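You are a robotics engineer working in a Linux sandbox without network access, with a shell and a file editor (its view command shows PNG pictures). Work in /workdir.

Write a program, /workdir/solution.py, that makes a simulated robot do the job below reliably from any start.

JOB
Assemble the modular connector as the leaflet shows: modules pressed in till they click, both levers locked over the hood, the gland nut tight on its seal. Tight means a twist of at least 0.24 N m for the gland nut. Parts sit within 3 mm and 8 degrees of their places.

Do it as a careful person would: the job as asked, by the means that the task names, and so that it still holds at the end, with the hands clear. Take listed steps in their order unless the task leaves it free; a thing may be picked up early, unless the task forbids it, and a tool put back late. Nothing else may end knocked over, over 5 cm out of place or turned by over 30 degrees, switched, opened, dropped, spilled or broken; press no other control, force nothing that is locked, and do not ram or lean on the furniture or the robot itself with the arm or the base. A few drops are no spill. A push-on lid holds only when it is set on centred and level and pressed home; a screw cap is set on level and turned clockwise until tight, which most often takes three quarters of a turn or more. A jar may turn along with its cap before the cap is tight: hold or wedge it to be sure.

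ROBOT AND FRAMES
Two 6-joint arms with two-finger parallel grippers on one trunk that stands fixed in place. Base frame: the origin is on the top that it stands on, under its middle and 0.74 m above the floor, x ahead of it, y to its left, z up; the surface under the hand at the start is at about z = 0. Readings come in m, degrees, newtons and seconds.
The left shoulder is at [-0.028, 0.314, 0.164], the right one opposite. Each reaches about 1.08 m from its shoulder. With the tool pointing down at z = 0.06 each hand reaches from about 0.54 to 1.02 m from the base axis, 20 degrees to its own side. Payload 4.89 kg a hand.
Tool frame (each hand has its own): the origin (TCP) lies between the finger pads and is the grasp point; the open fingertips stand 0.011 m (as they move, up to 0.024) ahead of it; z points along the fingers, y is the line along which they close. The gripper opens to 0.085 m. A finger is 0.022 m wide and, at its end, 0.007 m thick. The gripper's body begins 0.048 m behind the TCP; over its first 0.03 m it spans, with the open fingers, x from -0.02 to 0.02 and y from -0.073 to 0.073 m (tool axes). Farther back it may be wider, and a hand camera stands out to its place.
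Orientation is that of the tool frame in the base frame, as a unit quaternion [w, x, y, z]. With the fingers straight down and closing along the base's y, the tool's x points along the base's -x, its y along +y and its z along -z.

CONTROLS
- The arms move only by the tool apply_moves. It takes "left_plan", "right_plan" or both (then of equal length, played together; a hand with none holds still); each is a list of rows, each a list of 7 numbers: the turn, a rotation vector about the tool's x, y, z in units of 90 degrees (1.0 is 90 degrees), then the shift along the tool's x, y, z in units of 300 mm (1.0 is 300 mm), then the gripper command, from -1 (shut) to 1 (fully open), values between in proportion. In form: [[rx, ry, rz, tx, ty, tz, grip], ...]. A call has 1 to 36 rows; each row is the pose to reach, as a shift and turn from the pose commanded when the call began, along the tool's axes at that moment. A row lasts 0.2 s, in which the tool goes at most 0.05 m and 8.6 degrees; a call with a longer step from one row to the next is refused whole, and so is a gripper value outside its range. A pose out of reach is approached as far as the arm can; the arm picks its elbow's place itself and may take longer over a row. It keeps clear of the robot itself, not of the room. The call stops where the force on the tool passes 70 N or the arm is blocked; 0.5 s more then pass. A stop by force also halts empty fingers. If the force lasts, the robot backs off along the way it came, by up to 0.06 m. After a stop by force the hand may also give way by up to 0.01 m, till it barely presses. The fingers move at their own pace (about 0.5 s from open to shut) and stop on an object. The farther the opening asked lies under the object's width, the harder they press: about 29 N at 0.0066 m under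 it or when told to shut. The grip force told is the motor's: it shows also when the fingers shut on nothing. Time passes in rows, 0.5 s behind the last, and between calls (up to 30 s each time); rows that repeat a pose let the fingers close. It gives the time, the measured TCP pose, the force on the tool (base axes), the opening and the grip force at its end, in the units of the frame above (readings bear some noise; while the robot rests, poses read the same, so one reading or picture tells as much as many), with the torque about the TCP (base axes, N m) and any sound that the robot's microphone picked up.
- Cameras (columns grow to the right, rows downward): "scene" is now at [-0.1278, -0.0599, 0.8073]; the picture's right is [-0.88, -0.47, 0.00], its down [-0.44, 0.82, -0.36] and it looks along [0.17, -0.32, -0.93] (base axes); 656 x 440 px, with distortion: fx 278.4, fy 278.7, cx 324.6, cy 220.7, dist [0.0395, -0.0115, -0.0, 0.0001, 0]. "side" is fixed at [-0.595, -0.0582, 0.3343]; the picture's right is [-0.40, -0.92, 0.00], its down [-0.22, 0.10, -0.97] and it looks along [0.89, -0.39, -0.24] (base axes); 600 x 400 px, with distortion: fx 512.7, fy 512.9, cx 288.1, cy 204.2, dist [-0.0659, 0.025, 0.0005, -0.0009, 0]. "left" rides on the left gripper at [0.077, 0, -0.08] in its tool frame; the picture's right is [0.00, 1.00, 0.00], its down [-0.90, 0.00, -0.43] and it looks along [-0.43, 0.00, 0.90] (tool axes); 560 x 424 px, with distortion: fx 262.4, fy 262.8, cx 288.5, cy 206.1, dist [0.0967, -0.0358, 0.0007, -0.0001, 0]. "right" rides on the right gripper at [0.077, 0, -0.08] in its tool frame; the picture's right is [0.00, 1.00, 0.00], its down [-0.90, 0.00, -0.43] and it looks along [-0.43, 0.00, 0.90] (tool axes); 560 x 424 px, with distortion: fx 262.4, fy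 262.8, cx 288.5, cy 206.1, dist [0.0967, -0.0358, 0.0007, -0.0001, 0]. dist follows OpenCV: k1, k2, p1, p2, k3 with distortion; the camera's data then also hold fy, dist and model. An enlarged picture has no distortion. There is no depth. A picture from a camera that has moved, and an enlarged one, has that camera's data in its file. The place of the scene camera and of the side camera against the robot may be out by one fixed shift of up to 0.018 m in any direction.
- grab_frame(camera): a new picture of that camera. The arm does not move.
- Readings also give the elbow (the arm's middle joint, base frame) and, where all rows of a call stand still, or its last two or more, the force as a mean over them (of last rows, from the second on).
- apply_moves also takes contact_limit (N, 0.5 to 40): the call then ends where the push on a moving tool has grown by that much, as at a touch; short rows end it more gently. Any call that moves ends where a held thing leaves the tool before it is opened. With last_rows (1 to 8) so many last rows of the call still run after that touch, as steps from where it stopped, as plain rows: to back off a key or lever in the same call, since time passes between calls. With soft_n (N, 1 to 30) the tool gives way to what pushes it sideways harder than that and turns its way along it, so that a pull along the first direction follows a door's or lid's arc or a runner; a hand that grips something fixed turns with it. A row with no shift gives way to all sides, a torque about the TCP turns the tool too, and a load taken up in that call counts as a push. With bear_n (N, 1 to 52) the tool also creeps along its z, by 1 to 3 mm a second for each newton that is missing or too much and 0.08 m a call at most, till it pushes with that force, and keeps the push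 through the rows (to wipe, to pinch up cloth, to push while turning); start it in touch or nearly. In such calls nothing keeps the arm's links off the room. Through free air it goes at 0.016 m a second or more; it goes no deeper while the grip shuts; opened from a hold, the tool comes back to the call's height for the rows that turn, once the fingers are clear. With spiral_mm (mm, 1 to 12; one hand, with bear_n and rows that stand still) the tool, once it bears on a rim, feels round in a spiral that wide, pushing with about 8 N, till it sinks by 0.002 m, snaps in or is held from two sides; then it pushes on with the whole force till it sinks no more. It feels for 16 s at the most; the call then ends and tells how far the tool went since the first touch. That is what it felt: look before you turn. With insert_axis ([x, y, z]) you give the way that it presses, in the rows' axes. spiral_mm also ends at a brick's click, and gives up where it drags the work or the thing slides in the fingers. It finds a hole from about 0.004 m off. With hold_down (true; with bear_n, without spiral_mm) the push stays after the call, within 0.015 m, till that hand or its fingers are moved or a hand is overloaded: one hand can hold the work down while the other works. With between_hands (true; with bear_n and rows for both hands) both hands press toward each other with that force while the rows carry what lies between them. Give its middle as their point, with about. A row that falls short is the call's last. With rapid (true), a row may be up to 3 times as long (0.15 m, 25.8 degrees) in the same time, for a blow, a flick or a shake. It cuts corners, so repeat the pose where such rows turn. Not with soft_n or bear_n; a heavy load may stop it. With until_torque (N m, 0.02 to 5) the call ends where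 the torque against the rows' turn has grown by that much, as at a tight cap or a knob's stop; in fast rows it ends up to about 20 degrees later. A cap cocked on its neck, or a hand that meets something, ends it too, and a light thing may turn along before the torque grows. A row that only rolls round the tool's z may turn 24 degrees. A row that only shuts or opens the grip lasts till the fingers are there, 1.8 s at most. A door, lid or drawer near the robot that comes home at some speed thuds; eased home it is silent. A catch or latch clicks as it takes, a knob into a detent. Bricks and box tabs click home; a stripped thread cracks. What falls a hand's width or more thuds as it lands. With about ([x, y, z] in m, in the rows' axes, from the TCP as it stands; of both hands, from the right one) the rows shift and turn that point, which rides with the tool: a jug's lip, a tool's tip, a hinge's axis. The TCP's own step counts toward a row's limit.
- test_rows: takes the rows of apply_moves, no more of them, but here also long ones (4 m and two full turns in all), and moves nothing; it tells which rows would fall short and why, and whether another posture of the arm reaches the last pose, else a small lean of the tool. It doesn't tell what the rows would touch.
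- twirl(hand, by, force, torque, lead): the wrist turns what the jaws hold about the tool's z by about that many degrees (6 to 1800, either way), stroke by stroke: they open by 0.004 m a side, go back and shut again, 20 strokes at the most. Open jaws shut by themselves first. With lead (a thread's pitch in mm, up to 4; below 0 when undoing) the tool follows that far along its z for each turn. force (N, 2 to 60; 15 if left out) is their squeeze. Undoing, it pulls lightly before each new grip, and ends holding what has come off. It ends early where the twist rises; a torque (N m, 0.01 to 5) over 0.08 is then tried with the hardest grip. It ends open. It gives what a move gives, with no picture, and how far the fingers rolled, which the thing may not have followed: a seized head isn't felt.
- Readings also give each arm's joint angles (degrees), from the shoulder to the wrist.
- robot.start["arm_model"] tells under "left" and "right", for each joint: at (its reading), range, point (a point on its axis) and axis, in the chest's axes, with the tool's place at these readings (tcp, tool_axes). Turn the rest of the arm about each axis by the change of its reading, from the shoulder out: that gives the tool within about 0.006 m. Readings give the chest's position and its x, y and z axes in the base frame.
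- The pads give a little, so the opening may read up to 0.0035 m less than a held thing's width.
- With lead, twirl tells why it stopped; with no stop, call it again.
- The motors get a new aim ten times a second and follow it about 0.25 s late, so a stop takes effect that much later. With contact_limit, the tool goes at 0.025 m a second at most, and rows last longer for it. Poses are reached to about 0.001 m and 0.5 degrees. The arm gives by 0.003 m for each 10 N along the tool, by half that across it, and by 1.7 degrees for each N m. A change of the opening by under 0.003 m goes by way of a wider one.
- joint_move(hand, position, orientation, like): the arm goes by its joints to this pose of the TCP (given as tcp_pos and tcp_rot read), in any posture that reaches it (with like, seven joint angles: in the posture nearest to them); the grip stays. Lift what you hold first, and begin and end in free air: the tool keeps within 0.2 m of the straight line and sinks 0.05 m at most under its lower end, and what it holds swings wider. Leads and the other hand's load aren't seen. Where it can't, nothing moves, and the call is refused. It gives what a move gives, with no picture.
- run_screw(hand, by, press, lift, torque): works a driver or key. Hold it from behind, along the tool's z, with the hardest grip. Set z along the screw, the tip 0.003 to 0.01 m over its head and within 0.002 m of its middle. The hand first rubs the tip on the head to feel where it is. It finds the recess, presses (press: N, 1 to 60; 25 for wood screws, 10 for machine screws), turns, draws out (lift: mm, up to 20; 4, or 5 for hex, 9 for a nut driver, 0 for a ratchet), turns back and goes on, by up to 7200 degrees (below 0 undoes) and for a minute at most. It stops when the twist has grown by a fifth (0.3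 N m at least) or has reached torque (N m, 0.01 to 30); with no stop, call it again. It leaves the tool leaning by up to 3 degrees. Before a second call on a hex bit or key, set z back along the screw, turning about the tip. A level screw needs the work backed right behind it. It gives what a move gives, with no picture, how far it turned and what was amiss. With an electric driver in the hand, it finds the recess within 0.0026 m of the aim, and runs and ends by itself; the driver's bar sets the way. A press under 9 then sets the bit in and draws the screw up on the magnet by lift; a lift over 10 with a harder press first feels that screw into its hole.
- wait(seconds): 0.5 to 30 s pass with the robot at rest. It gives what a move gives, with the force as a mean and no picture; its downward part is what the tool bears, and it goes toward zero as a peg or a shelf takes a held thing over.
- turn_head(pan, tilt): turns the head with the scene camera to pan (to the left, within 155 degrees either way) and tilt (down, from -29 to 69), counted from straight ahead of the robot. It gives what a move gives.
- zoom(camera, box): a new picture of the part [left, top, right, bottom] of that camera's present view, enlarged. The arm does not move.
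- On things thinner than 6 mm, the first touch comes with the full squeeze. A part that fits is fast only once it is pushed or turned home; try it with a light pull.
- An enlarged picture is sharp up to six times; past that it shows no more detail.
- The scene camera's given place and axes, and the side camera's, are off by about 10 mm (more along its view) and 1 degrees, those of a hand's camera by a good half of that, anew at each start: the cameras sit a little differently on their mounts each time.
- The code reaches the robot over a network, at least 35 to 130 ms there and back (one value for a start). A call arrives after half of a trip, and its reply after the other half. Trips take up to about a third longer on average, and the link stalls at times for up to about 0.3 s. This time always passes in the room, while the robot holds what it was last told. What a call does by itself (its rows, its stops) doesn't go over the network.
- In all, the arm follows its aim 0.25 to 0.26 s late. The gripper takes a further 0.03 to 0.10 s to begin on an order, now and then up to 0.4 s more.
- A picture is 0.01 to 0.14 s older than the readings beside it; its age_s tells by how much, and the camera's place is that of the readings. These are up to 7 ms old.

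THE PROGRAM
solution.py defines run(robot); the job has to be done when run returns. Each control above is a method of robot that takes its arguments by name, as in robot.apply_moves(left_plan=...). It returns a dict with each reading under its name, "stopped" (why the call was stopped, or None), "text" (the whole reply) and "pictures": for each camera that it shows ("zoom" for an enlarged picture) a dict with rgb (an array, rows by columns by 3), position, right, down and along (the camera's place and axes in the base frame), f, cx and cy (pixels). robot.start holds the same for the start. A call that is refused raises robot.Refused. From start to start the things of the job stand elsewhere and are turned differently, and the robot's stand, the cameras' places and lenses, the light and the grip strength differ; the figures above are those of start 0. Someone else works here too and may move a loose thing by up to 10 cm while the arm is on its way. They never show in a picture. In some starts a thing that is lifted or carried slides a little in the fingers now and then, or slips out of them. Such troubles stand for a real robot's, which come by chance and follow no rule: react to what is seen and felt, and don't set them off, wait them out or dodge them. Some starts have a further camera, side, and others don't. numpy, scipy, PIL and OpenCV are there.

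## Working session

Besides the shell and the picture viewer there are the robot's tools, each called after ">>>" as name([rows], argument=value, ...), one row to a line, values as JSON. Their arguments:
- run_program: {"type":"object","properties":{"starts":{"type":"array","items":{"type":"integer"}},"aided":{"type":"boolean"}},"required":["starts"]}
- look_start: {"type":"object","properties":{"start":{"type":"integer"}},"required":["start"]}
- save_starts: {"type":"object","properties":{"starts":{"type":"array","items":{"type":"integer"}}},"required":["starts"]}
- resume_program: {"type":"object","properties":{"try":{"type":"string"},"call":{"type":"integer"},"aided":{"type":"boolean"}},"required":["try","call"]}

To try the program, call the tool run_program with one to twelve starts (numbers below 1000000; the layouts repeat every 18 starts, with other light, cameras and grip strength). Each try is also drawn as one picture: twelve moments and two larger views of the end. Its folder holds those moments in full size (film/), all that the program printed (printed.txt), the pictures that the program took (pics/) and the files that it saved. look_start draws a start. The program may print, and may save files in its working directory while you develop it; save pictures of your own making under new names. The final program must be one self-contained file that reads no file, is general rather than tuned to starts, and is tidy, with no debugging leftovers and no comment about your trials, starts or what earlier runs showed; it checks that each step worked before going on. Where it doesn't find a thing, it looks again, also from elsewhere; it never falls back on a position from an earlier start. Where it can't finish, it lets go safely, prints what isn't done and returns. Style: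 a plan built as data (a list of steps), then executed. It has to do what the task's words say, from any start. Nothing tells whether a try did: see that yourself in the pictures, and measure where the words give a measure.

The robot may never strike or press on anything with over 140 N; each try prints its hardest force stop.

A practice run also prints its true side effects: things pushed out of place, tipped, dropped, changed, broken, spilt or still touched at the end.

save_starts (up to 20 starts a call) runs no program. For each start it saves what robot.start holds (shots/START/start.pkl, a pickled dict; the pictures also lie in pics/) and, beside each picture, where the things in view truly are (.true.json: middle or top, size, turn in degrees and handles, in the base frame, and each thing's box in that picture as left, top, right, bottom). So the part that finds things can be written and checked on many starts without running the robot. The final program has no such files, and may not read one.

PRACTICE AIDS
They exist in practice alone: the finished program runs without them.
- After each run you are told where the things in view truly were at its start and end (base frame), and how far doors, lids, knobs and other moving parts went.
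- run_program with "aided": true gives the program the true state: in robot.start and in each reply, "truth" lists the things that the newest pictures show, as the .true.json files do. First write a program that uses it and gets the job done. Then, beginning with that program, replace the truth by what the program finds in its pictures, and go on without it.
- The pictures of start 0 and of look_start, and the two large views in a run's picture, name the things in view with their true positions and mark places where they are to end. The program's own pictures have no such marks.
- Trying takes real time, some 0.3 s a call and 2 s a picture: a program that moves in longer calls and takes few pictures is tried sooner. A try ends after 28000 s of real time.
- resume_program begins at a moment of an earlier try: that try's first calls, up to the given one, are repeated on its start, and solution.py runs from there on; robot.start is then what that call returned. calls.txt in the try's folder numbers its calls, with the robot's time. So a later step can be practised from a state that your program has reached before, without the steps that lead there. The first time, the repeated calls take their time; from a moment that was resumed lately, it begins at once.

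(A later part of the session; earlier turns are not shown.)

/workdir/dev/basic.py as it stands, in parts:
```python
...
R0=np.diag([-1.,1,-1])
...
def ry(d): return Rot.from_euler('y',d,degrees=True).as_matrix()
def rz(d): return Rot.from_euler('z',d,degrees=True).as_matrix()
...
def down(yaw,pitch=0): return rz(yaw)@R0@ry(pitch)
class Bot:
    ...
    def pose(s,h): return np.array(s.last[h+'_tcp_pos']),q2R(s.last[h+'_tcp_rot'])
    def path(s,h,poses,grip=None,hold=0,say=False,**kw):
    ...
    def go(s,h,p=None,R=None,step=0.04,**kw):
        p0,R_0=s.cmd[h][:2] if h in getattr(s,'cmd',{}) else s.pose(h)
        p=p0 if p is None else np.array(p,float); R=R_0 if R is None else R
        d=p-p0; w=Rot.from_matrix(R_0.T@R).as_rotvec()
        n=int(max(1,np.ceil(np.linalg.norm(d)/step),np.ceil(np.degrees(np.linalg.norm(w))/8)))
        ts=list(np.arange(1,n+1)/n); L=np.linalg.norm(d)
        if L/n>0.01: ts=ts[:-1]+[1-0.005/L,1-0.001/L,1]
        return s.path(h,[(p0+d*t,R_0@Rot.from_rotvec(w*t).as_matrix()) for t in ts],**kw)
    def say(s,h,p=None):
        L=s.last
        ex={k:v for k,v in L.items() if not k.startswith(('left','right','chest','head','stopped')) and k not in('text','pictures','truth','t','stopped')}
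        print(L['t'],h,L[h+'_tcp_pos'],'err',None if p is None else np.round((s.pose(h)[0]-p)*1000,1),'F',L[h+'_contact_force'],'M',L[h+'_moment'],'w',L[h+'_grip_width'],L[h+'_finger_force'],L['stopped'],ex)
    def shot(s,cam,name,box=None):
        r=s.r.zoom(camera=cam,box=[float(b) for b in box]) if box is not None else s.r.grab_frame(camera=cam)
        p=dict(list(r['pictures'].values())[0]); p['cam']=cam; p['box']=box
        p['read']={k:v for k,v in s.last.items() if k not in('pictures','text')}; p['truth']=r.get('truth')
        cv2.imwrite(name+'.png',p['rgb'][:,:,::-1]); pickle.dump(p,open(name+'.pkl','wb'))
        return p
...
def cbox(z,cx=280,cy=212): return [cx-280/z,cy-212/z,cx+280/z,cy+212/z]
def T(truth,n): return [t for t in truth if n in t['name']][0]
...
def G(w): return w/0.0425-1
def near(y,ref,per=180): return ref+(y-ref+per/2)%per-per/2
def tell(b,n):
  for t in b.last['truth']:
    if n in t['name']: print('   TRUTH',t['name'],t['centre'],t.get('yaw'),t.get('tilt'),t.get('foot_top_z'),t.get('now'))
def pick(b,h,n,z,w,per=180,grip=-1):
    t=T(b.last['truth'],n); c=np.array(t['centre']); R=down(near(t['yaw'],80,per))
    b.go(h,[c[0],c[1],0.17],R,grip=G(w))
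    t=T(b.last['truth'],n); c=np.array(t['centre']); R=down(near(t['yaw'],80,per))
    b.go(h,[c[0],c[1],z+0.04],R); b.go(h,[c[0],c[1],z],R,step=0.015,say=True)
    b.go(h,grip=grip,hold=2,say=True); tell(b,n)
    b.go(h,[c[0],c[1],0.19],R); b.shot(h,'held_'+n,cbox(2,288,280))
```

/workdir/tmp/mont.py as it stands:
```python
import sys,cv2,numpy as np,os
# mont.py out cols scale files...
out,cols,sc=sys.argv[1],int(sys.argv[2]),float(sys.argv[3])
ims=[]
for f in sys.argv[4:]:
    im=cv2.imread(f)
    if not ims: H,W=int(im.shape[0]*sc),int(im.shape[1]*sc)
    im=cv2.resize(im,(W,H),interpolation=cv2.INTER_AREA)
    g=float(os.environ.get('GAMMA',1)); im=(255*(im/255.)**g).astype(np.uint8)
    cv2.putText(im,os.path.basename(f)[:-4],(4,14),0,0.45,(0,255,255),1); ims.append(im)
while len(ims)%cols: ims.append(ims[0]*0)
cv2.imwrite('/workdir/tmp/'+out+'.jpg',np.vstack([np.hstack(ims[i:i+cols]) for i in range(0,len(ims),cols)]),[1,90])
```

```bash
cd /workdir; d=$(ls -d runs/*|tail -1); cat $d/log.txt | sed 's/ None {}//; s/right //; s/M \[[^]]*\]//';  python3 tmp/mont.py a 3 0.7 $d/held_grey.png $d/held_blue.png $d/held_hood.png $d/in_blue.png $d/in_hood.png $d/hood_side.png
```

```text
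## grey
16.9 [0.342, -0.103, 0.0505] err [-1.   0.  -1.5] F [0.0, -0.6, 0.9]  w 0.0498 0.1
18.3 [0.3421, -0.103, 0.0508] err [-0.5  0.  -0.6] F [0.3, -0.5, 0.2]  w 0.03 26.6
   TRUTH grey power module [0.342, -0.103, 0.021] 73.0 0 [0.0, 0.042] None
25.0 [0.1662, 0.0297, 0.1027] err [-0.7  1.3 -0.3] F [0.3, -0.1, 0.1]  w 0.03 26.3
28.7 [0.1672, 0.0286, 0.0745] err [  0.5  -0.2 -28.4] F [-1.8, -9.2, 25.8]  w 0.03 27.1 None {'heard': 'snap'}
   TRUTH grey power module [0.167, 0.029, 0.045] 98.0 1 [0.024, 0.066] None
30.7 [0.1672, 0.0285, 0.0747] err [ 0.  -0.1  0.2] F [0.1, 0.6, -0.4]  w 0.0399 0.1
   TRUTH grey power module [0.167, 0.029, 0.045] 98.0 1 [0.024, 0.066] None
32.1 [0.1667, 0.0288, 0.1313] err [-0.2  0.4 -8.7] F [-0.2, 0.0, -0.1]  w 0.0399 0.0
## orange
37.3 [0.316, -0.0548, 0.0529] err [0.  0.2 0.9] F [-0.7, -0.2, 0.9]  w 0.0502 0.1
38.7 [0.316, -0.0547, 0.0521] err [ 0.   0.2 -0.2] F [0.0, 0.3, 0.1]  w 0.03 26.7
   TRUTH orange signal module [0.316, -0.055, 0.021] 131.0 0 [0.0, 0.042] None
45.3 [0.1656, 0.0453, 0.1027] err [ 1.  -1.  -0.3] F [-0.3, -0.4, 0.5]  w 0.03 27.0
48.9 [0.165, 0.0466, 0.0841] err [  0.1   0.6 -18.8] F [-5.3, -2.0, 23.3]  w 0.03 26.7
   TRUTH orange signal module [0.165, 0.047, 0.053] 97.0 1 [0.032, 0.074] None
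50.5 [0.165, 0.0465, 0.084] err [ 0.  -0.1 -0.1] F [0.3, 0.0, 0.1]  w 0.0407 0.0
   TRUTH orange signal module [0.165, 0.047, 0.053] 97.0 1 [0.032, 0.074] None
51.9 [0.1642, 0.0443, 0.1315] err [-0.4 -2.  -8.5] F [0.4, 0.8, 0.3]  w 0.0407 0.0
## green
57.1 [0.314, 0.151, 0.0524] err [0.  0.  0.4] F [-0.3, 0.4, 0.8]  w 0.0505 0.1
58.5 [0.314, 0.151, 0.0526] err [0.  0.  0.5] F [1.0, -0.3, -0.6]  w 0.0302 27.3
   TRUTH green data module [0.314, 0.151, 0.021] 115.0 0 [0.0, 0.042] None
65.0 [0.1633, 0.0648, 0.1031] err [0.9 0.7 0.1] F [0.3, 0.9, -0.1]  w 0.0302 26.5
67.0 [0.1624, 0.0645, 0.0962] err [0.  0.4 2.2] F [1.7, -2.6, 3.1]  w 0.0302 26.7
68.8 [0.163, 0.0647, 0.0936] err [0.6 0.6 5.6] F [-0.6, -3.3, 11.3]  w 0.0302 26.7
70.2 [0.1627, 0.0648, 0.093] err [0.3 0.7 8. ] F [0.4, -3.7, 16.7]  w 0.0302 27.2
71.6 [0.1627, 0.0647, 0.0881] err [0.3 0.6 6.1] F [0.6, -2.1, 12.3]  w 0.0302 26.4
73.0 [0.1628, 0.0648, 0.0868] err [0.4 0.7 6.8] F [-0.7, -3.3, 13.0]  w 0.0302 26.8 None {'heard': 'snap'}
74.5 [0.1628, 0.0649, 0.0862] err [0.4 0.8 8.2] F [-2.2, -3.8, 19.1]  w 0.0302 26.8
75.9 [0.1627, 0.0653, 0.0852] err [0.3 1.2 9.2] F [-2.8, -3.8, 21.2]  w 0.0302 26.6
77.3 [0.1626, 0.0653, 0.0843] err [ 0.2  1.2 10.3] F [-1.0, -4.0, 23.6]  w 0.0302 26.8
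78.7 [0.1628, 0.0653, 0.0836] err [ 0.4  1.2 11.6] F [-2.1, -3.4, 27.1]  w 0.0302 26.4
   TRUTH green data module [0.163, 0.065, 0.052] 97.0 2 [0.031, 0.073] None
80.7 [0.1628, 0.0651, 0.0837] err [ 0.4  1.  11.7] F [0.6, -1.0, -0.7]  w 0.0406 0.2
   TRUTH green data module [0.163, 0.065, 0.052] 97.0 2 [0.031, 0.073] None
82.2 [0.1617, 0.0646, 0.1414] err [-0.7  0.5  1.4] F [0.6, -0.6, -0.2]  w 0.0406 0.1
## blue
87.9 [0.2736, -0.2092, 0.0513] err [ 0.6 -0.2 -0.7] F [0.2, -0.1, 1.1]  w 0.0505 0.0
89.5 [0.2737, -0.2091, 0.0515] err [ 0.5 -0.  -0.2] F [-0.1, -0.3, 0.7]  w 0.0299 26.8
   TRUTH blue air module [0.274, -0.209, 0.021] 88.0 0 [0.0, 0.042] None
96.7 [0.1597, 0.0822, 0.1025] err [-0.4  0.2 -0.5] F [0.0, 0.2, -0.2]  w 0.0299 26.6
98.7 [0.1605, 0.0827, 0.0948] err [0.4 0.7 0.8] F [0.6, 0.2, 1.2]  w 0.0299 26.8
100.5 [0.1605, 0.0829, 0.0927] err [0.4 0.9 4.7] F [0.2, -1.2, 12.2]  w 0.0299 26.6
101.9 [0.1603, 0.0822, 0.0906] err [0.2 0.2 5.6] F [-0.9, 0.5, 12.7]  w 0.0299 26.9
103.3 [0.1604, 0.0826, 0.0876] err [0.3 0.6 5.6] F [-2.3, 0.2, 13.1]  w 0.0299 26.9 None {'heard': 'snap'}
104.7 [0.1603, 0.0821, 0.0869] err [0.2 0.1 6.9] F [-0.5, 0.9, 14.8]  w 0.0299 26.5
106.1 [0.1604, 0.0825, 0.0866] err [0.3 0.5 8.6] F [-1.2, -2.7, 18.1]  w 0.0299 27.0
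107.5 [0.1602, 0.0826, 0.0817] err [0.1 0.6 5.7] F [0.1, -2.9, 12.8]  w 0.0299 26.4
108.9 [0.1604, 0.0823, 0.0799] err [0.3 0.3 5.9] F [1.4, -2.3, 13.2]  w 0.0299 26.9
110.3 [0.1603, 0.0823, 0.0778] err [0.2 0.3 5.8] F [1.1, 0.0, 11.7]  w 0.0299 26.8
   TRUTH blue air module [0.16, 0.082, 0.048] 97.0 0 [0.027, 0.069] None
112.5 [0.1603, 0.0824, 0.0777] err [0.2 0.4 5.7] F [-1.0, 0.4, 0.1]  w 0.0401 0.0
   TRUTH blue air module [0.16, 0.082, 0.048] 97.0 0 [0.027, 0.069] None
113.9 [0.1614, 0.0818, 0.1414] err [ 1.3 -0.2  1.4] F [0.7, 0.7, -0.3]  w 0.0401 0.1
   TRUTH grey power module [0.167, 0.029, 0.045] 97.0 1 [0.024, 0.066] None
   TRUTH orange signal module [0.165, 0.046, 0.045] 97.0 1 [0.024, 0.066] None
   TRUTH green data module [0.162, 0.064, 0.045] 98.0 1 [0.024, 0.066] None
   TRUTH blue air module [0.16, 0.082, 0.048] 97.0 0 [0.027, 0.069] None
   TRUTH module board [0.18, -0.17, 0.009] 90.0 0 [0.0, 0.018] None
## hood
119.4 [0.2508, 0.2784, 0.0476] err [-1.2  0.4 -0.4] F [0.2, 0.4, -0.5]  w 0.07 0.1
121.0 [0.2514, 0.2777, 0.0481] err [-0.2 -0.4  0.2] F [-0.7, -0.8, -0.5]  w 0.0426 27.1
   TRUTH connector hood [0.251, 0.278, 0.037] -86.0 0 [0.0, 0.074] None
128.0 [0.1632, 0.0558, 0.1206] err [-0.3  0.6  0.6] F [-0.2, 0.5, -2.5]  w 0.0426 26.7
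130.0 [0.1642, 0.0554, 0.1094] err [ 0.7  0.2 -0.6] F [0.3, -0.1, -2.3]  w 0.0426 27.0
132.0 [0.1642, 0.0553, 0.1009] err [0.7 0.1 0.9] F [-0.5, 0.7, -2.5]  w 0.0426 26.7
133.7 [0.1643, 0.0553, 0.0957] err [0.8 0.1 0.7] F [-0.2, -0.4, -2.3]  w 0.0426 26.8
135.1 [0.1639, 0.055, 0.0926] err [ 0.4 -0.2  0.6] F [0.4, 0.3, -2.0]  w 0.0426 27.2
136.5 [0.1637, 0.0547, 0.0892] err [ 0.2 -0.5  0.2] F [-0.5, -0.4, -2.6]  w 0.0426 27.0
137.9 [0.1642, 0.0551, 0.0879] err [ 0.7 -0.1  1.9] F [-5.0, -0.6, 6.2]  w 0.0426 26.6
139.1 [0.1641, 0.0551, 0.0879] err [ 0.6 -0.1  3.9] F [-3.8, -0.3, 7.1]  w 0.0426 26.6
   TRUTH connector hood [0.164, 0.055, 0.077] -83.0 0 [0.04, 0.114] None
141.0 [0.164, 0.0551, 0.088] err [ 0.5 -0.1  4. ] F [-0.4, 0.2, -0.2]  w 0.0707 0.1
   TRUTH connector hood [0.164, 0.055, 0.077] -83.0 0 [0.04, 0.114] None
   TRUTH locking lever [0.156, 0.114, 0.026] None None None 50.0
   TRUTH left locking lever [0.171, -0.004, 0.026] None None None 50.0
```

View /workdir/tmp/a.jpg

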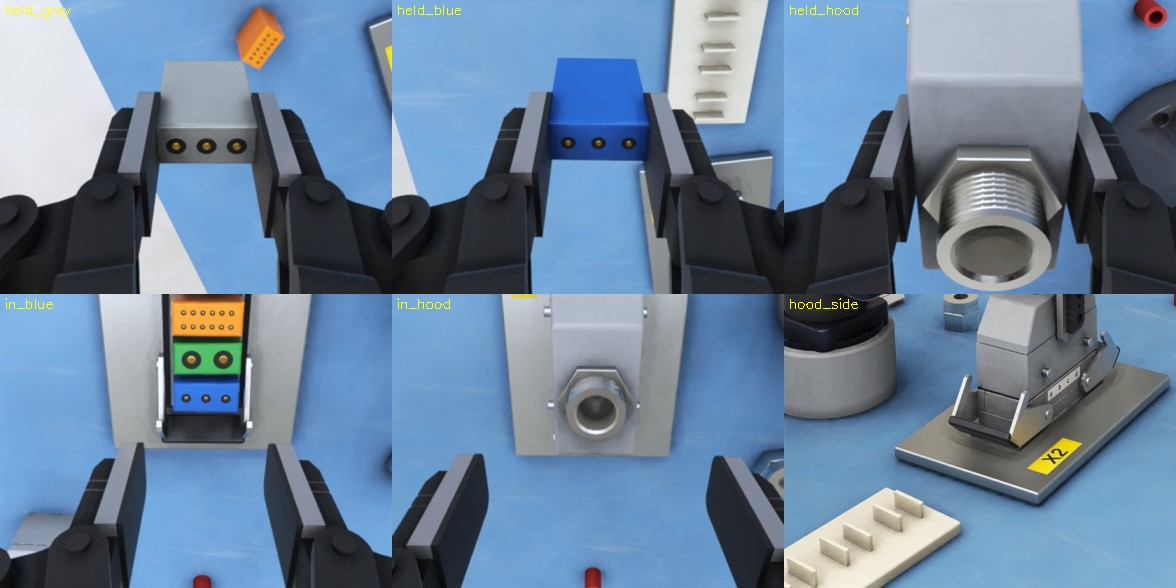

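```bash
cd /workdir
cat > dev/e5.py <<'EOF'
def run(robot):
    b=Bot(robot); h='right'
    c=np.array([0.1635,0.0552,0]); y=97.3; RH=rz(y)
    b.shot('side','s0',[160,200,330,320])
    for sg in (-1,1):
        lean=25
        R=RH@ry(sg*lean)@R0
        def tcp(x,z):
            corner=np.array([sg*0.011,0,0.024])
            return c+RH@[sg*x/1000,0,z/1000]-R@corner
        b.go(h,b.pose(h)[0]*[1,1,0]+[0,0,0.17],grip=-1)
        b.go(h,tcp(80,140),R); b.go(h,tcp(80,50),R); b.go(h,tcp(80,24),R,say=True,contact_limit=5)
        for x,z in [(74,24),(71,26),(69,30),(66,38),(64,44),(62,50),(60,53),(58,55),(56,56),(54,56),(52,56),(50,56)]:
            b.go(h,tcp(x,z),R,step=0.002,hold=1,say=True); print('    ',x,z,[t['now'] for t in b.last['truth'] if 'now' in t],T(b.last['truth'],'housing')['centre'],T(b.last['truth'],'hood')['centre'])
            if x in(74,62,50) and sg<0: b.shot('side',f's{x}',[160,200,330,320])
        b.go(h,tcp(75,60),R); tell(b,'lever')
    R=down(y)
    b.go(h,b.pose(h)[0]*[1,1,0]+[0,0,0.17]); b.shot('side','s_done',[160,200,330,320])
    print('## seal')
    pick(b,h,'seal',0.038,0.04,per=1)
    b.go(h,c+[0,0,0.19],R); b.go(h,c+[0,0,0.17],R); b.go(h,c+[0,0,0.156],R,step=0.005,say=True)
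    for z in (150,147,144,141,139,137,135): b.go(h,c+[0,0,z/1000],R,step=0.002,hold=2,say=True)
    tell(b,'seal')
    b.go(h,grip=G(0.04),hold=1,say=True); b.go(h,c+[0,0,0.19],R); tell(b,'seal'); b.shot(h,'in_seal',cbox(3,288,230))
    print('## nut')
    pick(b,h,'nut',0.027,0.05,per=60)
    b.go(h,c+[0,0,0.19],R)
EOF
cat dev/basic.py dev/e5.py > solution.py
```

```text
(no output)
```

>>> resume_program(try="009_start17", call=91, aided=true)

```text
start 17: the program ran to its end; ended at 229 s after 66 calls; force stops 0; side effects: none; picture: runs/010_start17/film.png
truly, at the start (base frame, m): connector housing middle [0.164, 0.055, 0.024], turned 97.0 degrees; connector hood middle [0.252, 0.278, 0.037], turned -86.0 degrees; gland seal middle [0.132, 0.291, 0.011], turned 40.0 degrees; grey power module middle [0.343, -0.103, 0.021], turned 72.0 degrees; orange signal module middle [0.316, -0.055, 0.021], turned 131.0 degrees; green data module middle [0.314, 0.151, 0.021], turned 115.0 degrees; blue air module middle [0.273, -0.209, 0.021], turned 88.0 degrees; gland nut middle [0.002, 0.144, 0.011], turned -73.0 degrees; module board middle [0.18, -0.17, 0.009], turned 90.0 degrees
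truly, at the end (base frame, m): connector housing middle [0.163, 0.058, 0.024], turned 97.0 degrees; connector hood middle [0.163, 0.058, 0.077], turned -83.0 degrees; gland seal middle [0.163, 0.061, 0.119], turned 55.0 degrees; grey power module middle [0.167, 0.032, 0.045], turned 97.0 degrees; orange signal module middle [0.164, 0.05, 0.045], turned 97.0 degrees; green data module middle [0.162, 0.067, 0.045], turned 98.0 degrees; blue air module middle [0.16, 0.085, 0.048], turned 97.0 degrees; gland nut middle [0.002, 0.144, 0.011], turned -73.0 degrees; left locking lever middle [0.169, 0.012, 0.049], turned to 0.0 degrees (shut 0.0, open 50.0); right locking lever middle [0.156, 0.118, 0.026], turned to 50.0 degrees (shut 0.0, open 50.0); module board middle [0.18, -0.17, 0.009], turned 90.0 degrees; leaflet middle [-0.168, -0.063, 0.133], turned 89.0 degrees
truly, parts that move: left locking lever turns from 0 (shut) to 50 (open) degrees: 50 at the start, -0 to 50 on the way, 0 at the end; right locking lever turns from 0 (shut) to 50 (open) degrees: 50 at the start, 50 to 50 on the way, 50 at the end
```

```bash
cd /workdir; d=$(ls -d runs/*|tail -1); cat $d/log.txt | sed 's/ None {}//; s/right //; s/M \[[^]]*\]//';  python3 tmp/mont.py a 4 0.7 $d/s74.png $d/s62.png $d/s50.png $d/s_done.png $d/held_seal.png $d/in_seal.png $d/held_nut.png
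```

```text
149.3 [0.1753, -0.0441, 0.0405] err [-0.9  0.  -0.6] F [0.0, -0.8, 0.3]  w 0.0 22.0
150.7 [0.175, -0.0398, 0.0394] err [-0.5 -1.7 -1.7] F [0.7, -8.2, -0.5]  w 0.0 17.6
     74 24 [49.5, 50.0] [0.164, 0.055, 0.024] [0.164, 0.055, 0.077]
152.0 [0.1749, -0.0352, 0.0412] err [-0.2 -0.  -1.9] F [-0.9, 0.4, -0.4]  w 0.0 17.1
     71 26 [39.4, 50.0] [0.164, 0.055, 0.024] [0.164, 0.055, 0.077]
153.4 [0.1748, -0.0329, 0.0455] err [-0.   0.3 -1.6] F [0.1, 0.2, 0.2]  w 0.0 22.4
     69 30 [32.4, 50.0] [0.164, 0.055, 0.024] [0.164, 0.055, 0.077]
155.2 [0.1742, -0.0308, 0.0547] err [-0.2 -0.6 -0.4] F [-0.3, -0.1, -1.2]  w 0.0 17.2
     66 38 [23.5, 50.0] [0.164, 0.055, 0.024] [0.164, 0.055, 0.077]
156.8 [0.1733, -0.0282, 0.0614] err [-0.9  0.   0.3] F [-0.2, -1.8, -0.4]  w 0.0 17.2
     64 44 [13.8, 50.0] [0.164, 0.055, 0.024] [0.164, 0.055, 0.077]
158.4 [0.1738, -0.0267, 0.0672] err [-0.1 -0.5  0.1] F [-0.3, -0.3, -0.5]  w 0.0 22.2
     62 50 [0.2, 50.0] [0.164, 0.055, 0.024] [0.164, 0.055, 0.077]
159.8 [0.1729, -0.0249, 0.0689] err [-0.8 -0.6 -1.2] F [0.1, 0.6, -0.2]  w 0.0 22.1
     60 53 [0.2, 50.0] [0.164, 0.055, 0.024] [0.164, 0.055, 0.077]
161.0 [0.1735, -0.0222, 0.0715] err [ 0.1  0.1 -0.6] F [0.5, -0.1, 0.1]  w 0.0 21.6
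     58 55 [0.2, 50.0] [0.164, 0.055, 0.024] [0.164, 0.055, 0.077]
162.2 [0.1734, -0.0218, 0.0718] err [ 0.2 -1.5 -1.3] F [0.5, -6.3, 0.4]  w 0.0 16.3
     56 56 [-0.0, 50.0] [0.164, 0.055, 0.024] [0.164, 0.055, 0.077]
163.4 [0.1733, -0.0217, 0.0719] err [ 0.4 -3.4 -1.2] F [2.3, -10.6, 0.6]  w 0.0 16.6
     54 56 [-0.0, 50.0] [0.164, 0.055, 0.024] [0.164, 0.055, 0.077]
164.6 [0.1728, -0.019, 0.0726] err [ 0.1 -2.7 -0.5] F [1.6, -14.0, 0.0]  w 0.0 17.1
     52 56 [-0.0, 50.0] [0.163, 0.058, 0.024] [0.164, 0.058, 0.077]
165.7 [0.1725, -0.0183, 0.0729] err [ 0.1 -4.  -0.2] F [1.4, -16.3, 3.5]  w 0.0 17.2
     50 56 [-0.0, 50.0] [0.163, 0.059, 0.024] [0.163, 0.059, 0.077]
   TRUTH left locking lever [0.169, 0.013, 0.049] None None None 0.0
   TRUTH locking lever [0.156, 0.118, 0.026] None None None 50.0
174.5 [0.1524, 0.1551, 0.0465] err [1.6 0.6 5.4] F [0.1, 1.1, 1.0]  w 0.0 17.6 stopped in row 3 (right hand): the force on the tool changed by as much as was asked; the commanded pose now lies on the row's line, as far along as the tool got {}
176.3 [0.1512, 0.1543, 0.0468] err [-0.3  5.8  5.7] F [4.9, 20.4, 8.2]  w 0.0 16.9
     74 24 [50.0, 0.0] [0.163, 0.059, 0.024] [0.163, 0.059, 0.077]
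177.5 [0.1506, 0.1521, 0.0489] err [-1.3  6.5  5.8] F [-0.3, 19.7, 7.9]  w 0.0 17.0
     71 26 [50.0, 0.0] [0.163, 0.059, 0.024] [0.163, 0.058, 0.077]
178.9 [0.1509, 0.1473, 0.051] err [-1.3  3.7  3.9] F [-2.2, 11.1, 8.6]  w 0.0 17.0
     69 30 [50.0, 0.0] [0.163, 0.059, 0.024] [0.163, 0.058, 0.077]
180.7 [0.1512, 0.1402, 0.0549] err [-1.4 -0.4 -0.2] F [-0.5, 1.2, -0.2]  w 0.0 16.7
     66 38 [50.0, 0.0] [0.163, 0.059, 0.024] [0.163, 0.058, 0.077]
182.3 [0.153, 0.1377, 0.0607] err [ 0.2 -0.9 -0.4] F [-0.1, -0.9, -0.5]  w 0.0 22.2
     64 44 [50.0, 0.0] [0.163, 0.059, 0.024] [0.163, 0.058, 0.077]
183.9 [0.1539, 0.137, 0.0664] err [ 0.8  0.4 -0.7] F [0.8, 0.0, -0.6]  w 0.0 21.4
     62 50 [50.0, 0.0] [0.163, 0.059, 0.024] [0.163, 0.058, 0.077]
185.3 [0.1531, 0.1349, 0.0698] err [-0.2  0.2 -0.3] F [0.3, 0.9, -0.6]  w 0.0 21.8
     60 53 [50.0, 0.0] [0.163, 0.059, 0.024] [0.163, 0.058, 0.077]
186.5 [0.153, 0.1327, 0.0726] err [-0.6  0.   0.5] F [0.5, 0.1, -0.1]  w 0.0 22.0
     58 55 [50.0, 0.0] [0.163, 0.059, 0.024] [0.163, 0.058, 0.077]
187.7 [0.1531, 0.1306, 0.0726] err [-0.7 -0.1 -0.5] F [-0.1, -0.8, -0.4]  w 0.0 22.0
     56 56 [50.0, 0.0] [0.163, 0.059, 0.024] [0.163, 0.058, 0.077]
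188.9 [0.1535, 0.1297, 0.0727] err [-0.6  1.  -0.4] F [-0.4, 0.9, 0.9]  w 0.0 21.8
     54 56 [50.0, 0.0] [0.163, 0.059, 0.024] [0.163, 0.058, 0.077]
190.2 [0.1541, 0.1273, 0.0731] err [-0.2  0.6 -0. ] F [-0.6, -0.9, -0.1]  w 0.0 21.7
     52 56 [50.0, 0.0] [0.163, 0.059, 0.024] [0.163, 0.058, 0.077]
191.4 [0.154, 0.1251, 0.0732] err [-0.6  0.4  0.1] F [0.9, -0.4, -0.3]  w 0.0 21.7
     50 56 [50.0, 0.0] [0.163, 0.059, 0.024] [0.163, 0.058, 0.077]
   TRUTH locking lever [0.156, 0.118, 0.026] None None None 50.0
   TRUTH left locking lever [0.169, 0.012, 0.049] None None None 0.0
## seal
199.3 [0.132, 0.2913, 0.0388] err [0.  0.3 0.8] F [-0.2, 0.0, -0.2]  w 0.04 0.0
200.8 [0.132, 0.2914, 0.0391] err [0.  0.3 0.8] F [-0.8, -0.2, 1.1]  w 0.0158 26.3
   TRUTH gland seal [0.132, 0.291, 0.011] 40.0 1 [0.0, 0.021] None
207.3 [0.164, 0.0563, 0.1561] err [0.5 1.1 0.1] F [0.3, -0.5, -0.2]  w 0.0158 27.1
209.1 [0.1628, 0.056, 0.1526] err [-0.7  0.8  2.6] F [-0.5, 0.4, 7.1]  w 0.0158 26.8
210.5 [0.1627, 0.0565, 0.1523] err [-0.8  1.3  5.3] F [-0.2, 2.4, 11.4]  w 0.0158 26.6
211.9 [0.1635, 0.0574, 0.1514] err [0.  2.2 7.4] F [-3.6, 4.0, 14.1]  w 0.0158 26.9
213.3 [0.1634, 0.0581, 0.1491] err [-0.1  2.9  8.1] F [-0.7, 8.8, 15.4]  w 0.0158 26.8
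214.5 [0.1635, 0.0575, 0.1462] err [0.  2.3 7.2] F [0.6, 7.9, 13.6]  w 0.0158 27.9
215.9 [0.1633, 0.058, 0.1436] err [-0.2  2.8  6.6] F [-0.5, 6.7, 14.2]  w 0.0153 26.4
217.4 [0.1631, 0.0589, 0.1423] err [-0.4  3.7  7.3] F [1.5, 8.2, 13.0]  w 0.0153 26.9
   TRUTH gland seal [0.163, 0.059, 0.121] 58.0 23 [0.107, 0.135] None
219.1 [0.163, 0.0591, 0.1425] err [-0.5  3.9  7.5] F [-0.2, 0.5, -0.7]  w 0.0398 0.1
   TRUTH gland seal [0.163, 0.061, 0.119] 55.0 36 [0.104, 0.135] None
## nut
224.2 [0.0019, 0.1443, 0.1598] err [-1.000e-01  3.000e-01  1.328e+02] F [0.0, -0.3, -0.2]  w 0.0495 0.1
225.8 [0.0019, 0.1443, 0.1599] err [0.  0.  0.1] F [-0.6, -0.3, -0.4]  w 0.0001 21.9
   TRUTH gland nut [0.002, 0.144, 0.011] -73.0 0 [0.0, 0.023] None
```

View /workdir/tmp/a.jpg

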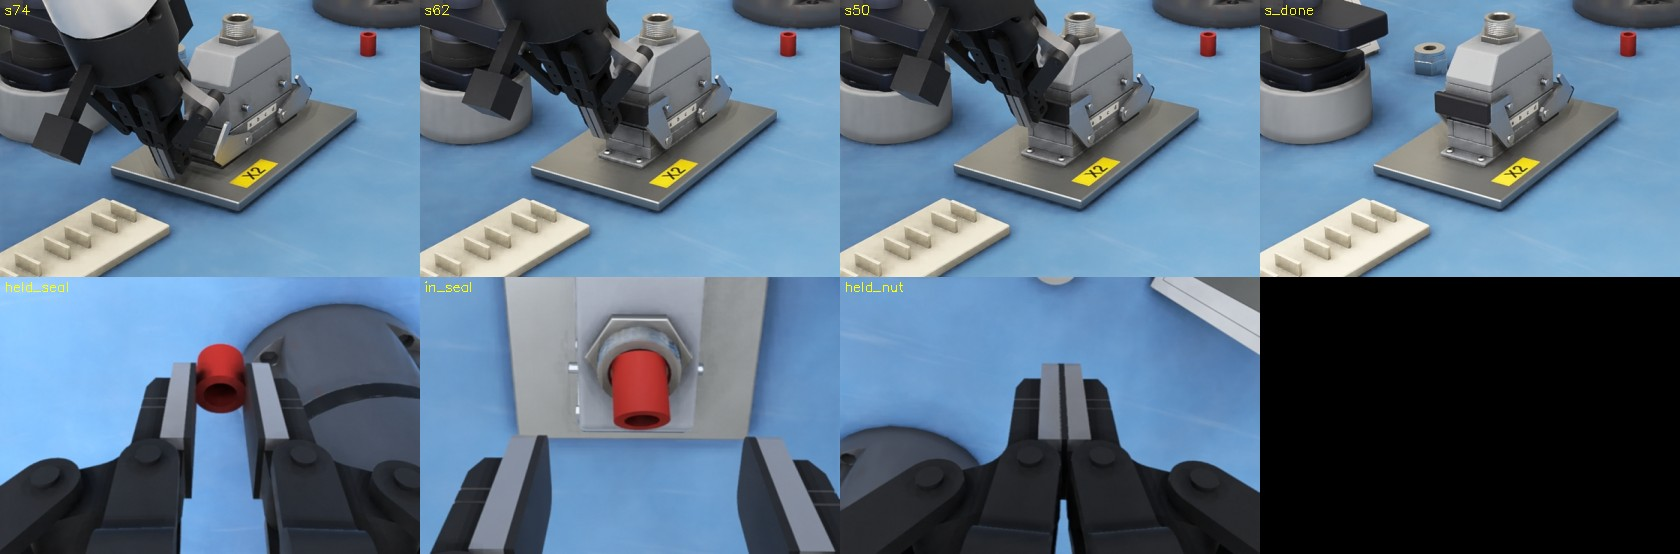

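```bash
cd /workdir
cat > dev/e5.py <<'EOF'
def run(robot):
    b=Bot(robot); h='right'
    c=np.array([0.1635,0.0552,0]); y=97.3; RH=rz(y)
    for sg in (-1,1):
        lean=25
        R=RH@ry(sg*lean)@R0
        def tcp(x,z):
            corner=np.array([sg*0.011,0,0.024])
            return c+RH@[sg*x/1000,0,z/1000]-R@corner
        b.go(h,b.pose(h)[0]*[1,1,0]+[0,0,0.17],grip=-1)
        b.go(h,tcp(84,140),R); b.go(h,tcp(84,40),R); b.go(h,tcp(82,18),R,say=True,contact_limit=5)
        pts=[(78,17),(74.5,17)]
        for d in np.arange(4,51,3):
            s=9-6*d/50; a=np.radians(2.5+d)
            pts.append((28+46*np.cos(a)+3*0.906-s*0.423,24+46*np.sin(a)-3*0.423-s*0.906))
        pts+=[(56,56),(54,56)]
        b.path(h,[(tcp(*p),R) for p in pts],contact_limit=5,say=True)
        b.go(h,tcp(75,60),R); b.last['truth']=b.shot('scene','s')['truth']; tell(b,'lever'); tell(b,'housing')
    R=down(y)
    b.go(h,b.pose(h)[0]*[1,1,0]+[0,0,0.17]); b.shot('side','s_done',[160,200,330,320])
    print('## seal')
    pick(b,h,'seal',0.034,0.04,per=1)
    b.go(h,c+[0,0,0.19],R); b.go(h,c+[0,0,0.17],R); b.go(h,c+[0,0,0.152],R,step=0.005,say=True)
    for z in (147,144,141,139): b.go(h,c+[0,0,z/1000],R,step=0.002,hold=2,say=True)
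    tell(b,'seal')
    b.go(h,grip=G(0.04),hold=1,say=True); b.go(h,c+[0,0,0.19],R); tell(b,'seal'); b.shot(h,'in_seal',cbox(3,288,230))
    b.go(h,grip=-1,hold=1); b.go(h,c+[0,0,0.16],R); b.go(h,c+[0,0,0.14],R,step=0.002,contact_limit=10); tell(b,'seal'); b.go(h,c+[0,0,0.19],R)
    b.go(h,[0.45,-0.3,0.3],down(30))
    h='left'
    for a in [120,60,0,-40]: b.go('left',[0.06+0.4*np.cos(np.radians(a-17)),0.42+0.4*np.sin(np.radians(a-17)),0.3],down(a))
    print('## nut')
    t=T(b.last['truth'],'nut'); p=np.array(t['centre'])*[1,1,0]; R=down(near(t['yaw'],-90,60))
    b.go(h,[0.1,0.13,0.22],R,grip=G(0.05)); b.go(h,p+[0,0,0.17],R,say=True); b.go(h,p+[0,0,0.06],R,say=True); b.go(h,p+[0,0,0.027],R,say=True); b.go(h,grip=-1,hold=1,say=True)
    b.go(h,p+[0,0,0.19],R); b.shot(h,'held_nut',cbox(2,288,280)); b.go(h,c+[0,0,0.19],R); b.go(h,c+[0,0,0.17],R); b.go(h,c+[0,0,0.155],R,say=True); tell(b,'nut')
    b.go(h,c+[0,0,0.12],R,step=0.002,contact_limit=4); tell(b,'nut'); b.shot('side','s_nut',[190,200,280,260])
EOF
cat dev/basic.py dev/e5.py > solution.py
```

```text
(no output)
```

>>> resume_program(try="009_start17", call=91, aided=true)

```text
start 17: the program ran to its end; ended at 225 s after 53 calls; force stops 1, the hardest at 70 N; side effects: x2 nut is still touched; picture: runs/011_start17/film.png
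truly, at the start (base frame, m): connector housing middle [0.164, 0.055, 0.024], turned 97.0 degrees; connector hood middle [0.252, 0.278, 0.037], turned -86.0 degrees; gland seal middle [0.132, 0.291, 0.011], turned 40.0 degrees; grey power module middle [0.343, -0.103, 0.021], turned 72.0 degrees; orange signal module middle [0.316, -0.055, 0.021], turned 131.0 degrees; green data module middle [0.314, 0.151, 0.021], turned 115.0 degrees; blue air module middle [0.273, -0.209, 0.021], turned 88.0 degrees; gland nut middle [0.002, 0.144, 0.011], turned -73.0 degrees; module board middle [0.18, -0.17, 0.009], turned 90.0 degrees
truly, at the end (base frame, m): connector housing middle [0.164, 0.055, 0.024], turned 97.0 degrees; connector hood middle [0.164, 0.055, 0.077], turned -83.0 degrees; gland seal middle [0.164, 0.056, 0.112], turned 59.0 degrees; gland nut middle [0.164, 0.053, 0.125], turned -73.0 degrees; right locking lever middle [0.156, 0.114, 0.03], turned to 43.2 degrees (shut 0.0, open 50.0); left locking lever middle [0.171, -0.004, 0.026], turned to 50.0 degrees (shut 0.0, open 50.0); module board middle [0.18, -0.17, 0.009], turned 90.0 degrees; leaflet middle [-0.168, -0.063, 0.133], turned 89.0 degrees
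truly, parts that move: right locking lever turns from 0 (shut) to 50 (open) degrees: 50 at the start, 43.1 to 50 on the way, 43.2 at the end; left locking lever turns from 0 (shut) to 50 (open) degrees: 50 at the start, 50 to 50 on the way, 50 at the end
```

```bash
cd /workdir; d=$(ls -d runs/*|tail -1); cat $d/log.txt | sed 's/ None {}//; s/right //; s/M \[[^]]*\]//; s/the force on the tool changed.*tool got/TOUCH/'; tail -2 $d/calls.txt;  python3 tmp/mont.py a 3 0.7 $d/s_done.png $d/held_seal.png $d/in_seal.png $d/held_nut.png $d/s_nut.png
```

```text
149.2 [0.1756, -0.0468, 0.0341] err [-0.9 -0.7 -1. ] F [0.3, 0.0, 0.6]  w 0.0 21.7
150.2 [0.1754, -0.0447, 0.0339] err [  2.5 -26.4 -39.2] F [0.9, -0.1, 0.3]  w 0.0 0.1 stopped in row 2 (right hand): the force on the tool passed its limit at 70 N (the readings are from after the stop); the commanded pose is now the measured one {'stops so far': '1, the hardest at 70 N'}
   TRUTH left locking lever [0.171, -0.004, 0.026] None None None 50.0
   TRUTH locking lever [0.156, 0.114, 0.026] None None None 50.0
   TRUTH connector housing [0.164, 0.055, 0.024] 97.0 0 [0.0, 0.047] None
159.1 [0.1502, 0.1555, 0.0353] err [-0.3 -1.   0.2] F [0.6, 0.7, -0.2]  w 0.0 0.1 None {'stops so far': '1, the hardest at 70 N'}
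160.2 [0.1502, 0.1532, 0.0349] err [ -3.9  24.5 -38.2] F [0.3, -0.2, 0.5]  w 0.0 0.1 stopped in row 3 (right hand): TOUCH {'stops so far': '1, the hardest at 70 N'}
   TRUTH locking lever [0.156, 0.114, 0.03] None None None 43.1
   TRUTH left locking lever [0.171, -0.004, 0.026] None None None 50.0
   TRUTH connector housing [0.164, 0.055, 0.024] 97.0 0 [0.0, 0.047] None
## seal
168.5 [0.1319, 0.2912, 0.0339] err [-0.1  0.2 -0.1] F [0.4, 0.7, 0.0]  w 0.0403 0.1 None {'stops so far': '1, the hardest at 70 N'}
170.1 [0.1318, 0.2912, 0.0342] err [-0.2  0.1  0.2] F [0.0, 0.4, 1.0]  w 0.016 26.8 None {'stops so far': '1, the hardest at 70 N'}
   TRUTH gland seal [0.132, 0.291, 0.011] 40.0 0 [0.0, 0.021] None
176.9 [0.1638, 0.0534, 0.1518] err [ 0.3 -1.8 -0.2] F [0.9, 0.1, 0.4]  w 0.016 26.7 None {'stops so far': '1, the hardest at 70 N'}
178.5 [0.1635, 0.0547, 0.1484] err [ 0.  -0.5  1.4] F [-0.2, 0.1, -0.4]  w 0.016 26.9 None {'stops so far': '1, the hardest at 70 N'}
179.9 [0.1636, 0.0554, 0.1457] err [0.1 0.2 1.7] F [0.2, 0.0, 0.7]  w 0.016 27.5 None {'stops so far': '1, the hardest at 70 N'}
181.3 [0.1644, 0.0556, 0.1418] err [0.9 0.4 0.8] F [-1.1, -0.7, 0.2]  w 0.016 26.3 None {'stops so far': '1, the hardest at 70 N'}
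182.7 [0.1644, 0.0557, 0.139] err [0.9 0.5 0. ] F [-0.5, -1.0, 0.1]  w 0.016 26.6 None {'stops so far': '1, the hardest at 70 N'}
   TRUTH gland seal [0.164, 0.056, 0.115] 58.0 0 [0.104, 0.126] None
183.9 [0.1644, 0.0557, 0.139] err [0.8 0.4 0. ] F [0.6, -0.8, 0.0]  w 0.0401 0.1 None {'stops so far': '1, the hardest at 70 N'}
   TRUTH gland seal [0.164, 0.056, 0.112] 59.0 0 [0.101, 0.122] None
191.1 [0.163, 0.0543, 0.1459] err [-0.5 -0.9  5.9] F [1.0, 0.8, 1.5]  w 0.0002 18.5 stopped in row 11 (right hand): TOUCH {'stops so far': '1, the hardest at 70 N'}
   TRUTH gland seal [0.164, 0.056, 0.111] 59.0 0 [0.101, 0.122] None
## nut
210.9 left [0.003, 0.1456, 0.1709] err [1.  1.6 0.9] F [0.2, 0.0, -0.7]  w 0.0506 0.0 None {'stops so far': '1, the hardest at 70 N'}
212.5 left [0.0033, 0.1438, 0.0602] err [ 1.3 -0.2  0.2] F [0.5, 0.1, -0.9]  w 0.0506 0.0 None {'stops so far': '1, the hardest at 70 N'}
213.7 left [0.0023, 0.1457, 0.0277] err [0.3 1.7 0.7] F [-0.1, 0.5, 0.2]  w 0.0506 0.1 None {'stops so far': '1, the hardest at 70 N'}
215.4 left [0.0023, 0.1457, 0.0278] err [0.2 1.1 0.6] F [-0.1, -0.1, 0.2]  w 0.0353 26.5 None {'stops so far': '1, the hardest at 70 N'}
222.0 left [0.163, 0.0546, 0.1544] err [-0.5 -0.6 -0.6] F [0.1, -0.7, -0.1]  w 0.0353 27.1 None {'stops so far': '1, the hardest at 70 N'}
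   TRUTH gland nut [0.163, 0.053, 0.138] -73.0 0 [0.127, 0.149] None
224.4 left [0.1637, 0.055, 0.1416] err [ 0.2 -0.2 21.6] F [-0.8, 0.3, 0.6]  w 0.0353 26.5 stopped in row 9 (left hand): TOUCH {'stops so far': '1, the hardest at 70 N'}
   TRUTH gland nut [0.164, 0.053, 0.125] -73.0 1 [0.114, 0.137] None
143 224.4 s apply_moves
144 224.5 s zoom
```

View /workdir/tmp/a.jpg

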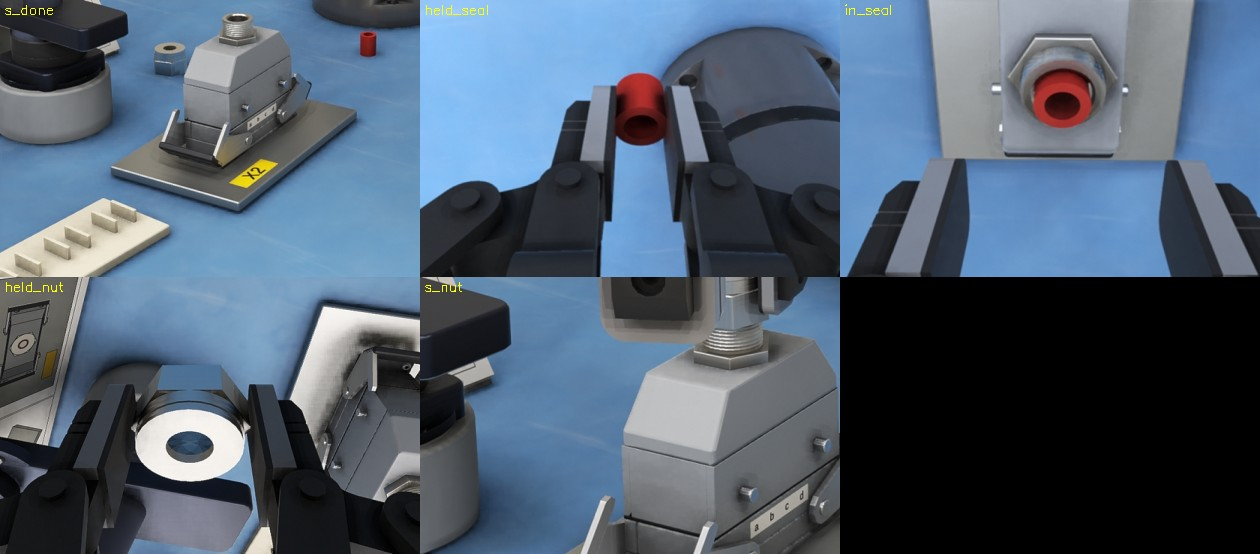

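```bash
cd /workdir
sed -i "s/'head','stopped'))/'head','stop'))/" dev/basic.py
cat > dev/e6.py <<'EOF'
def run(robot):
    b=Bot(robot); h='left'
    c=np.array([0.1637,0.0552,0]); y=97.3; RH=rz(y)
    p,R=b.pose(h)
    b.go(h,c+[0,0.0015,0.143],R); b.go(h,hold=5,bear_n=5,say=True); tell(b,'nut')
    b.go(h,grip=G(0.046),hold=1,say=True); tell(b,'nut')
    print(b.last['text'])
    R=R@rz(-150); z=0.140
    b.go(h,c+[0,0,z],R,say=True)
    for k in range(4):
        b.go(h,grip=-1,hold=1,say=True)
        for j in range(5):
            r=b.last=robot.apply_moves(left_plan=[[0,0,a/90,0,0,0,-1] for a in (10,20,30,40,50,60,60)],bear_n=5,until_torque=0.35)
            b.say(h); tell(b,'nut')
            if r['stopped']: break
        del b.cmd[h]
        if r['stopped']:
            for j in range(6):
                r=b.last=robot.apply_moves(left_plan=[[0,0,a/90,0,0,0,-1] for a in (1,2,3,3,3)]); b.say(h); tell(b,'nut'); tell(b,'hous')
            break
        p,R=b.pose(h)
        b.go(h,grip=G(0.046),hold=1)
        b.go(h,c+[0,0,p[2]],R@rz(-150)); b.go(h,c+[0,0,p[2]],R@rz(-300),say=True)
    tell(b,'seal')
    b.shot('side','s_nut',[190,200,280,260])
EOF
cat dev/basic.py dev/e6.py > solution.py
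```

```text
(no output)
```

>>> resume_program(try="011_start17", call=143, aided=true)

```text
start 17: the program ran to its end; ended at 318 s after 43 calls; force stops 1, the hardest at 70 N; side effects: x2 nut is still touched; picture: runs/012_start17/film.png
truly, at the start (base frame, m): connector housing middle [0.164, 0.055, 0.024], turned 97.0 degrees; connector hood middle [0.252, 0.278, 0.037], turned -86.0 degrees; gland seal middle [0.132, 0.291, 0.011], turned 40.0 degrees; grey power module middle [0.343, -0.103, 0.021], turned 72.0 degrees; orange signal module middle [0.316, -0.055, 0.021], turned 131.0 degrees; green data module middle [0.314, 0.151, 0.021], turned 115.0 degrees; blue air module middle [0.273, -0.209, 0.021], turned 88.0 degrees; gland nut middle [0.002, 0.144, 0.011], turned -73.0 degrees; module board middle [0.18, -0.17, 0.009], turned 90.0 degrees
truly, at the end (base frame, m): connector housing middle [0.164, 0.055, 0.024], turned 97.0 degrees; connector hood middle [0.164, 0.055, 0.078], turned -83.0 degrees; gland seal middle [0.164, 0.055, 0.112], turned 61.0 degrees; gland nut middle [0.164, 0.055, 0.115], turned -99.0 degrees; right locking lever middle [0.156, 0.114, 0.029], turned to 44.0 degrees (shut 0.0, open 50.0); left locking lever middle [0.171, -0.004, 0.026], turned to 50.0 degrees (shut 0.0, open 50.0); module board middle [0.18, -0.17, 0.009], turned 90.0 degrees; leaflet middle [-0.168, -0.063, 0.133], turned 89.0 degrees
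truly, parts that move: right locking lever turns from 0 (shut) to 50 (open) degrees: 50 at the start, 43.1 to 50 on the way, 44 at the end; left locking lever turns from 0 (shut) to 50 (open) degrees: 50 at the start, 50 to 50 on the way, 50 at the end
```

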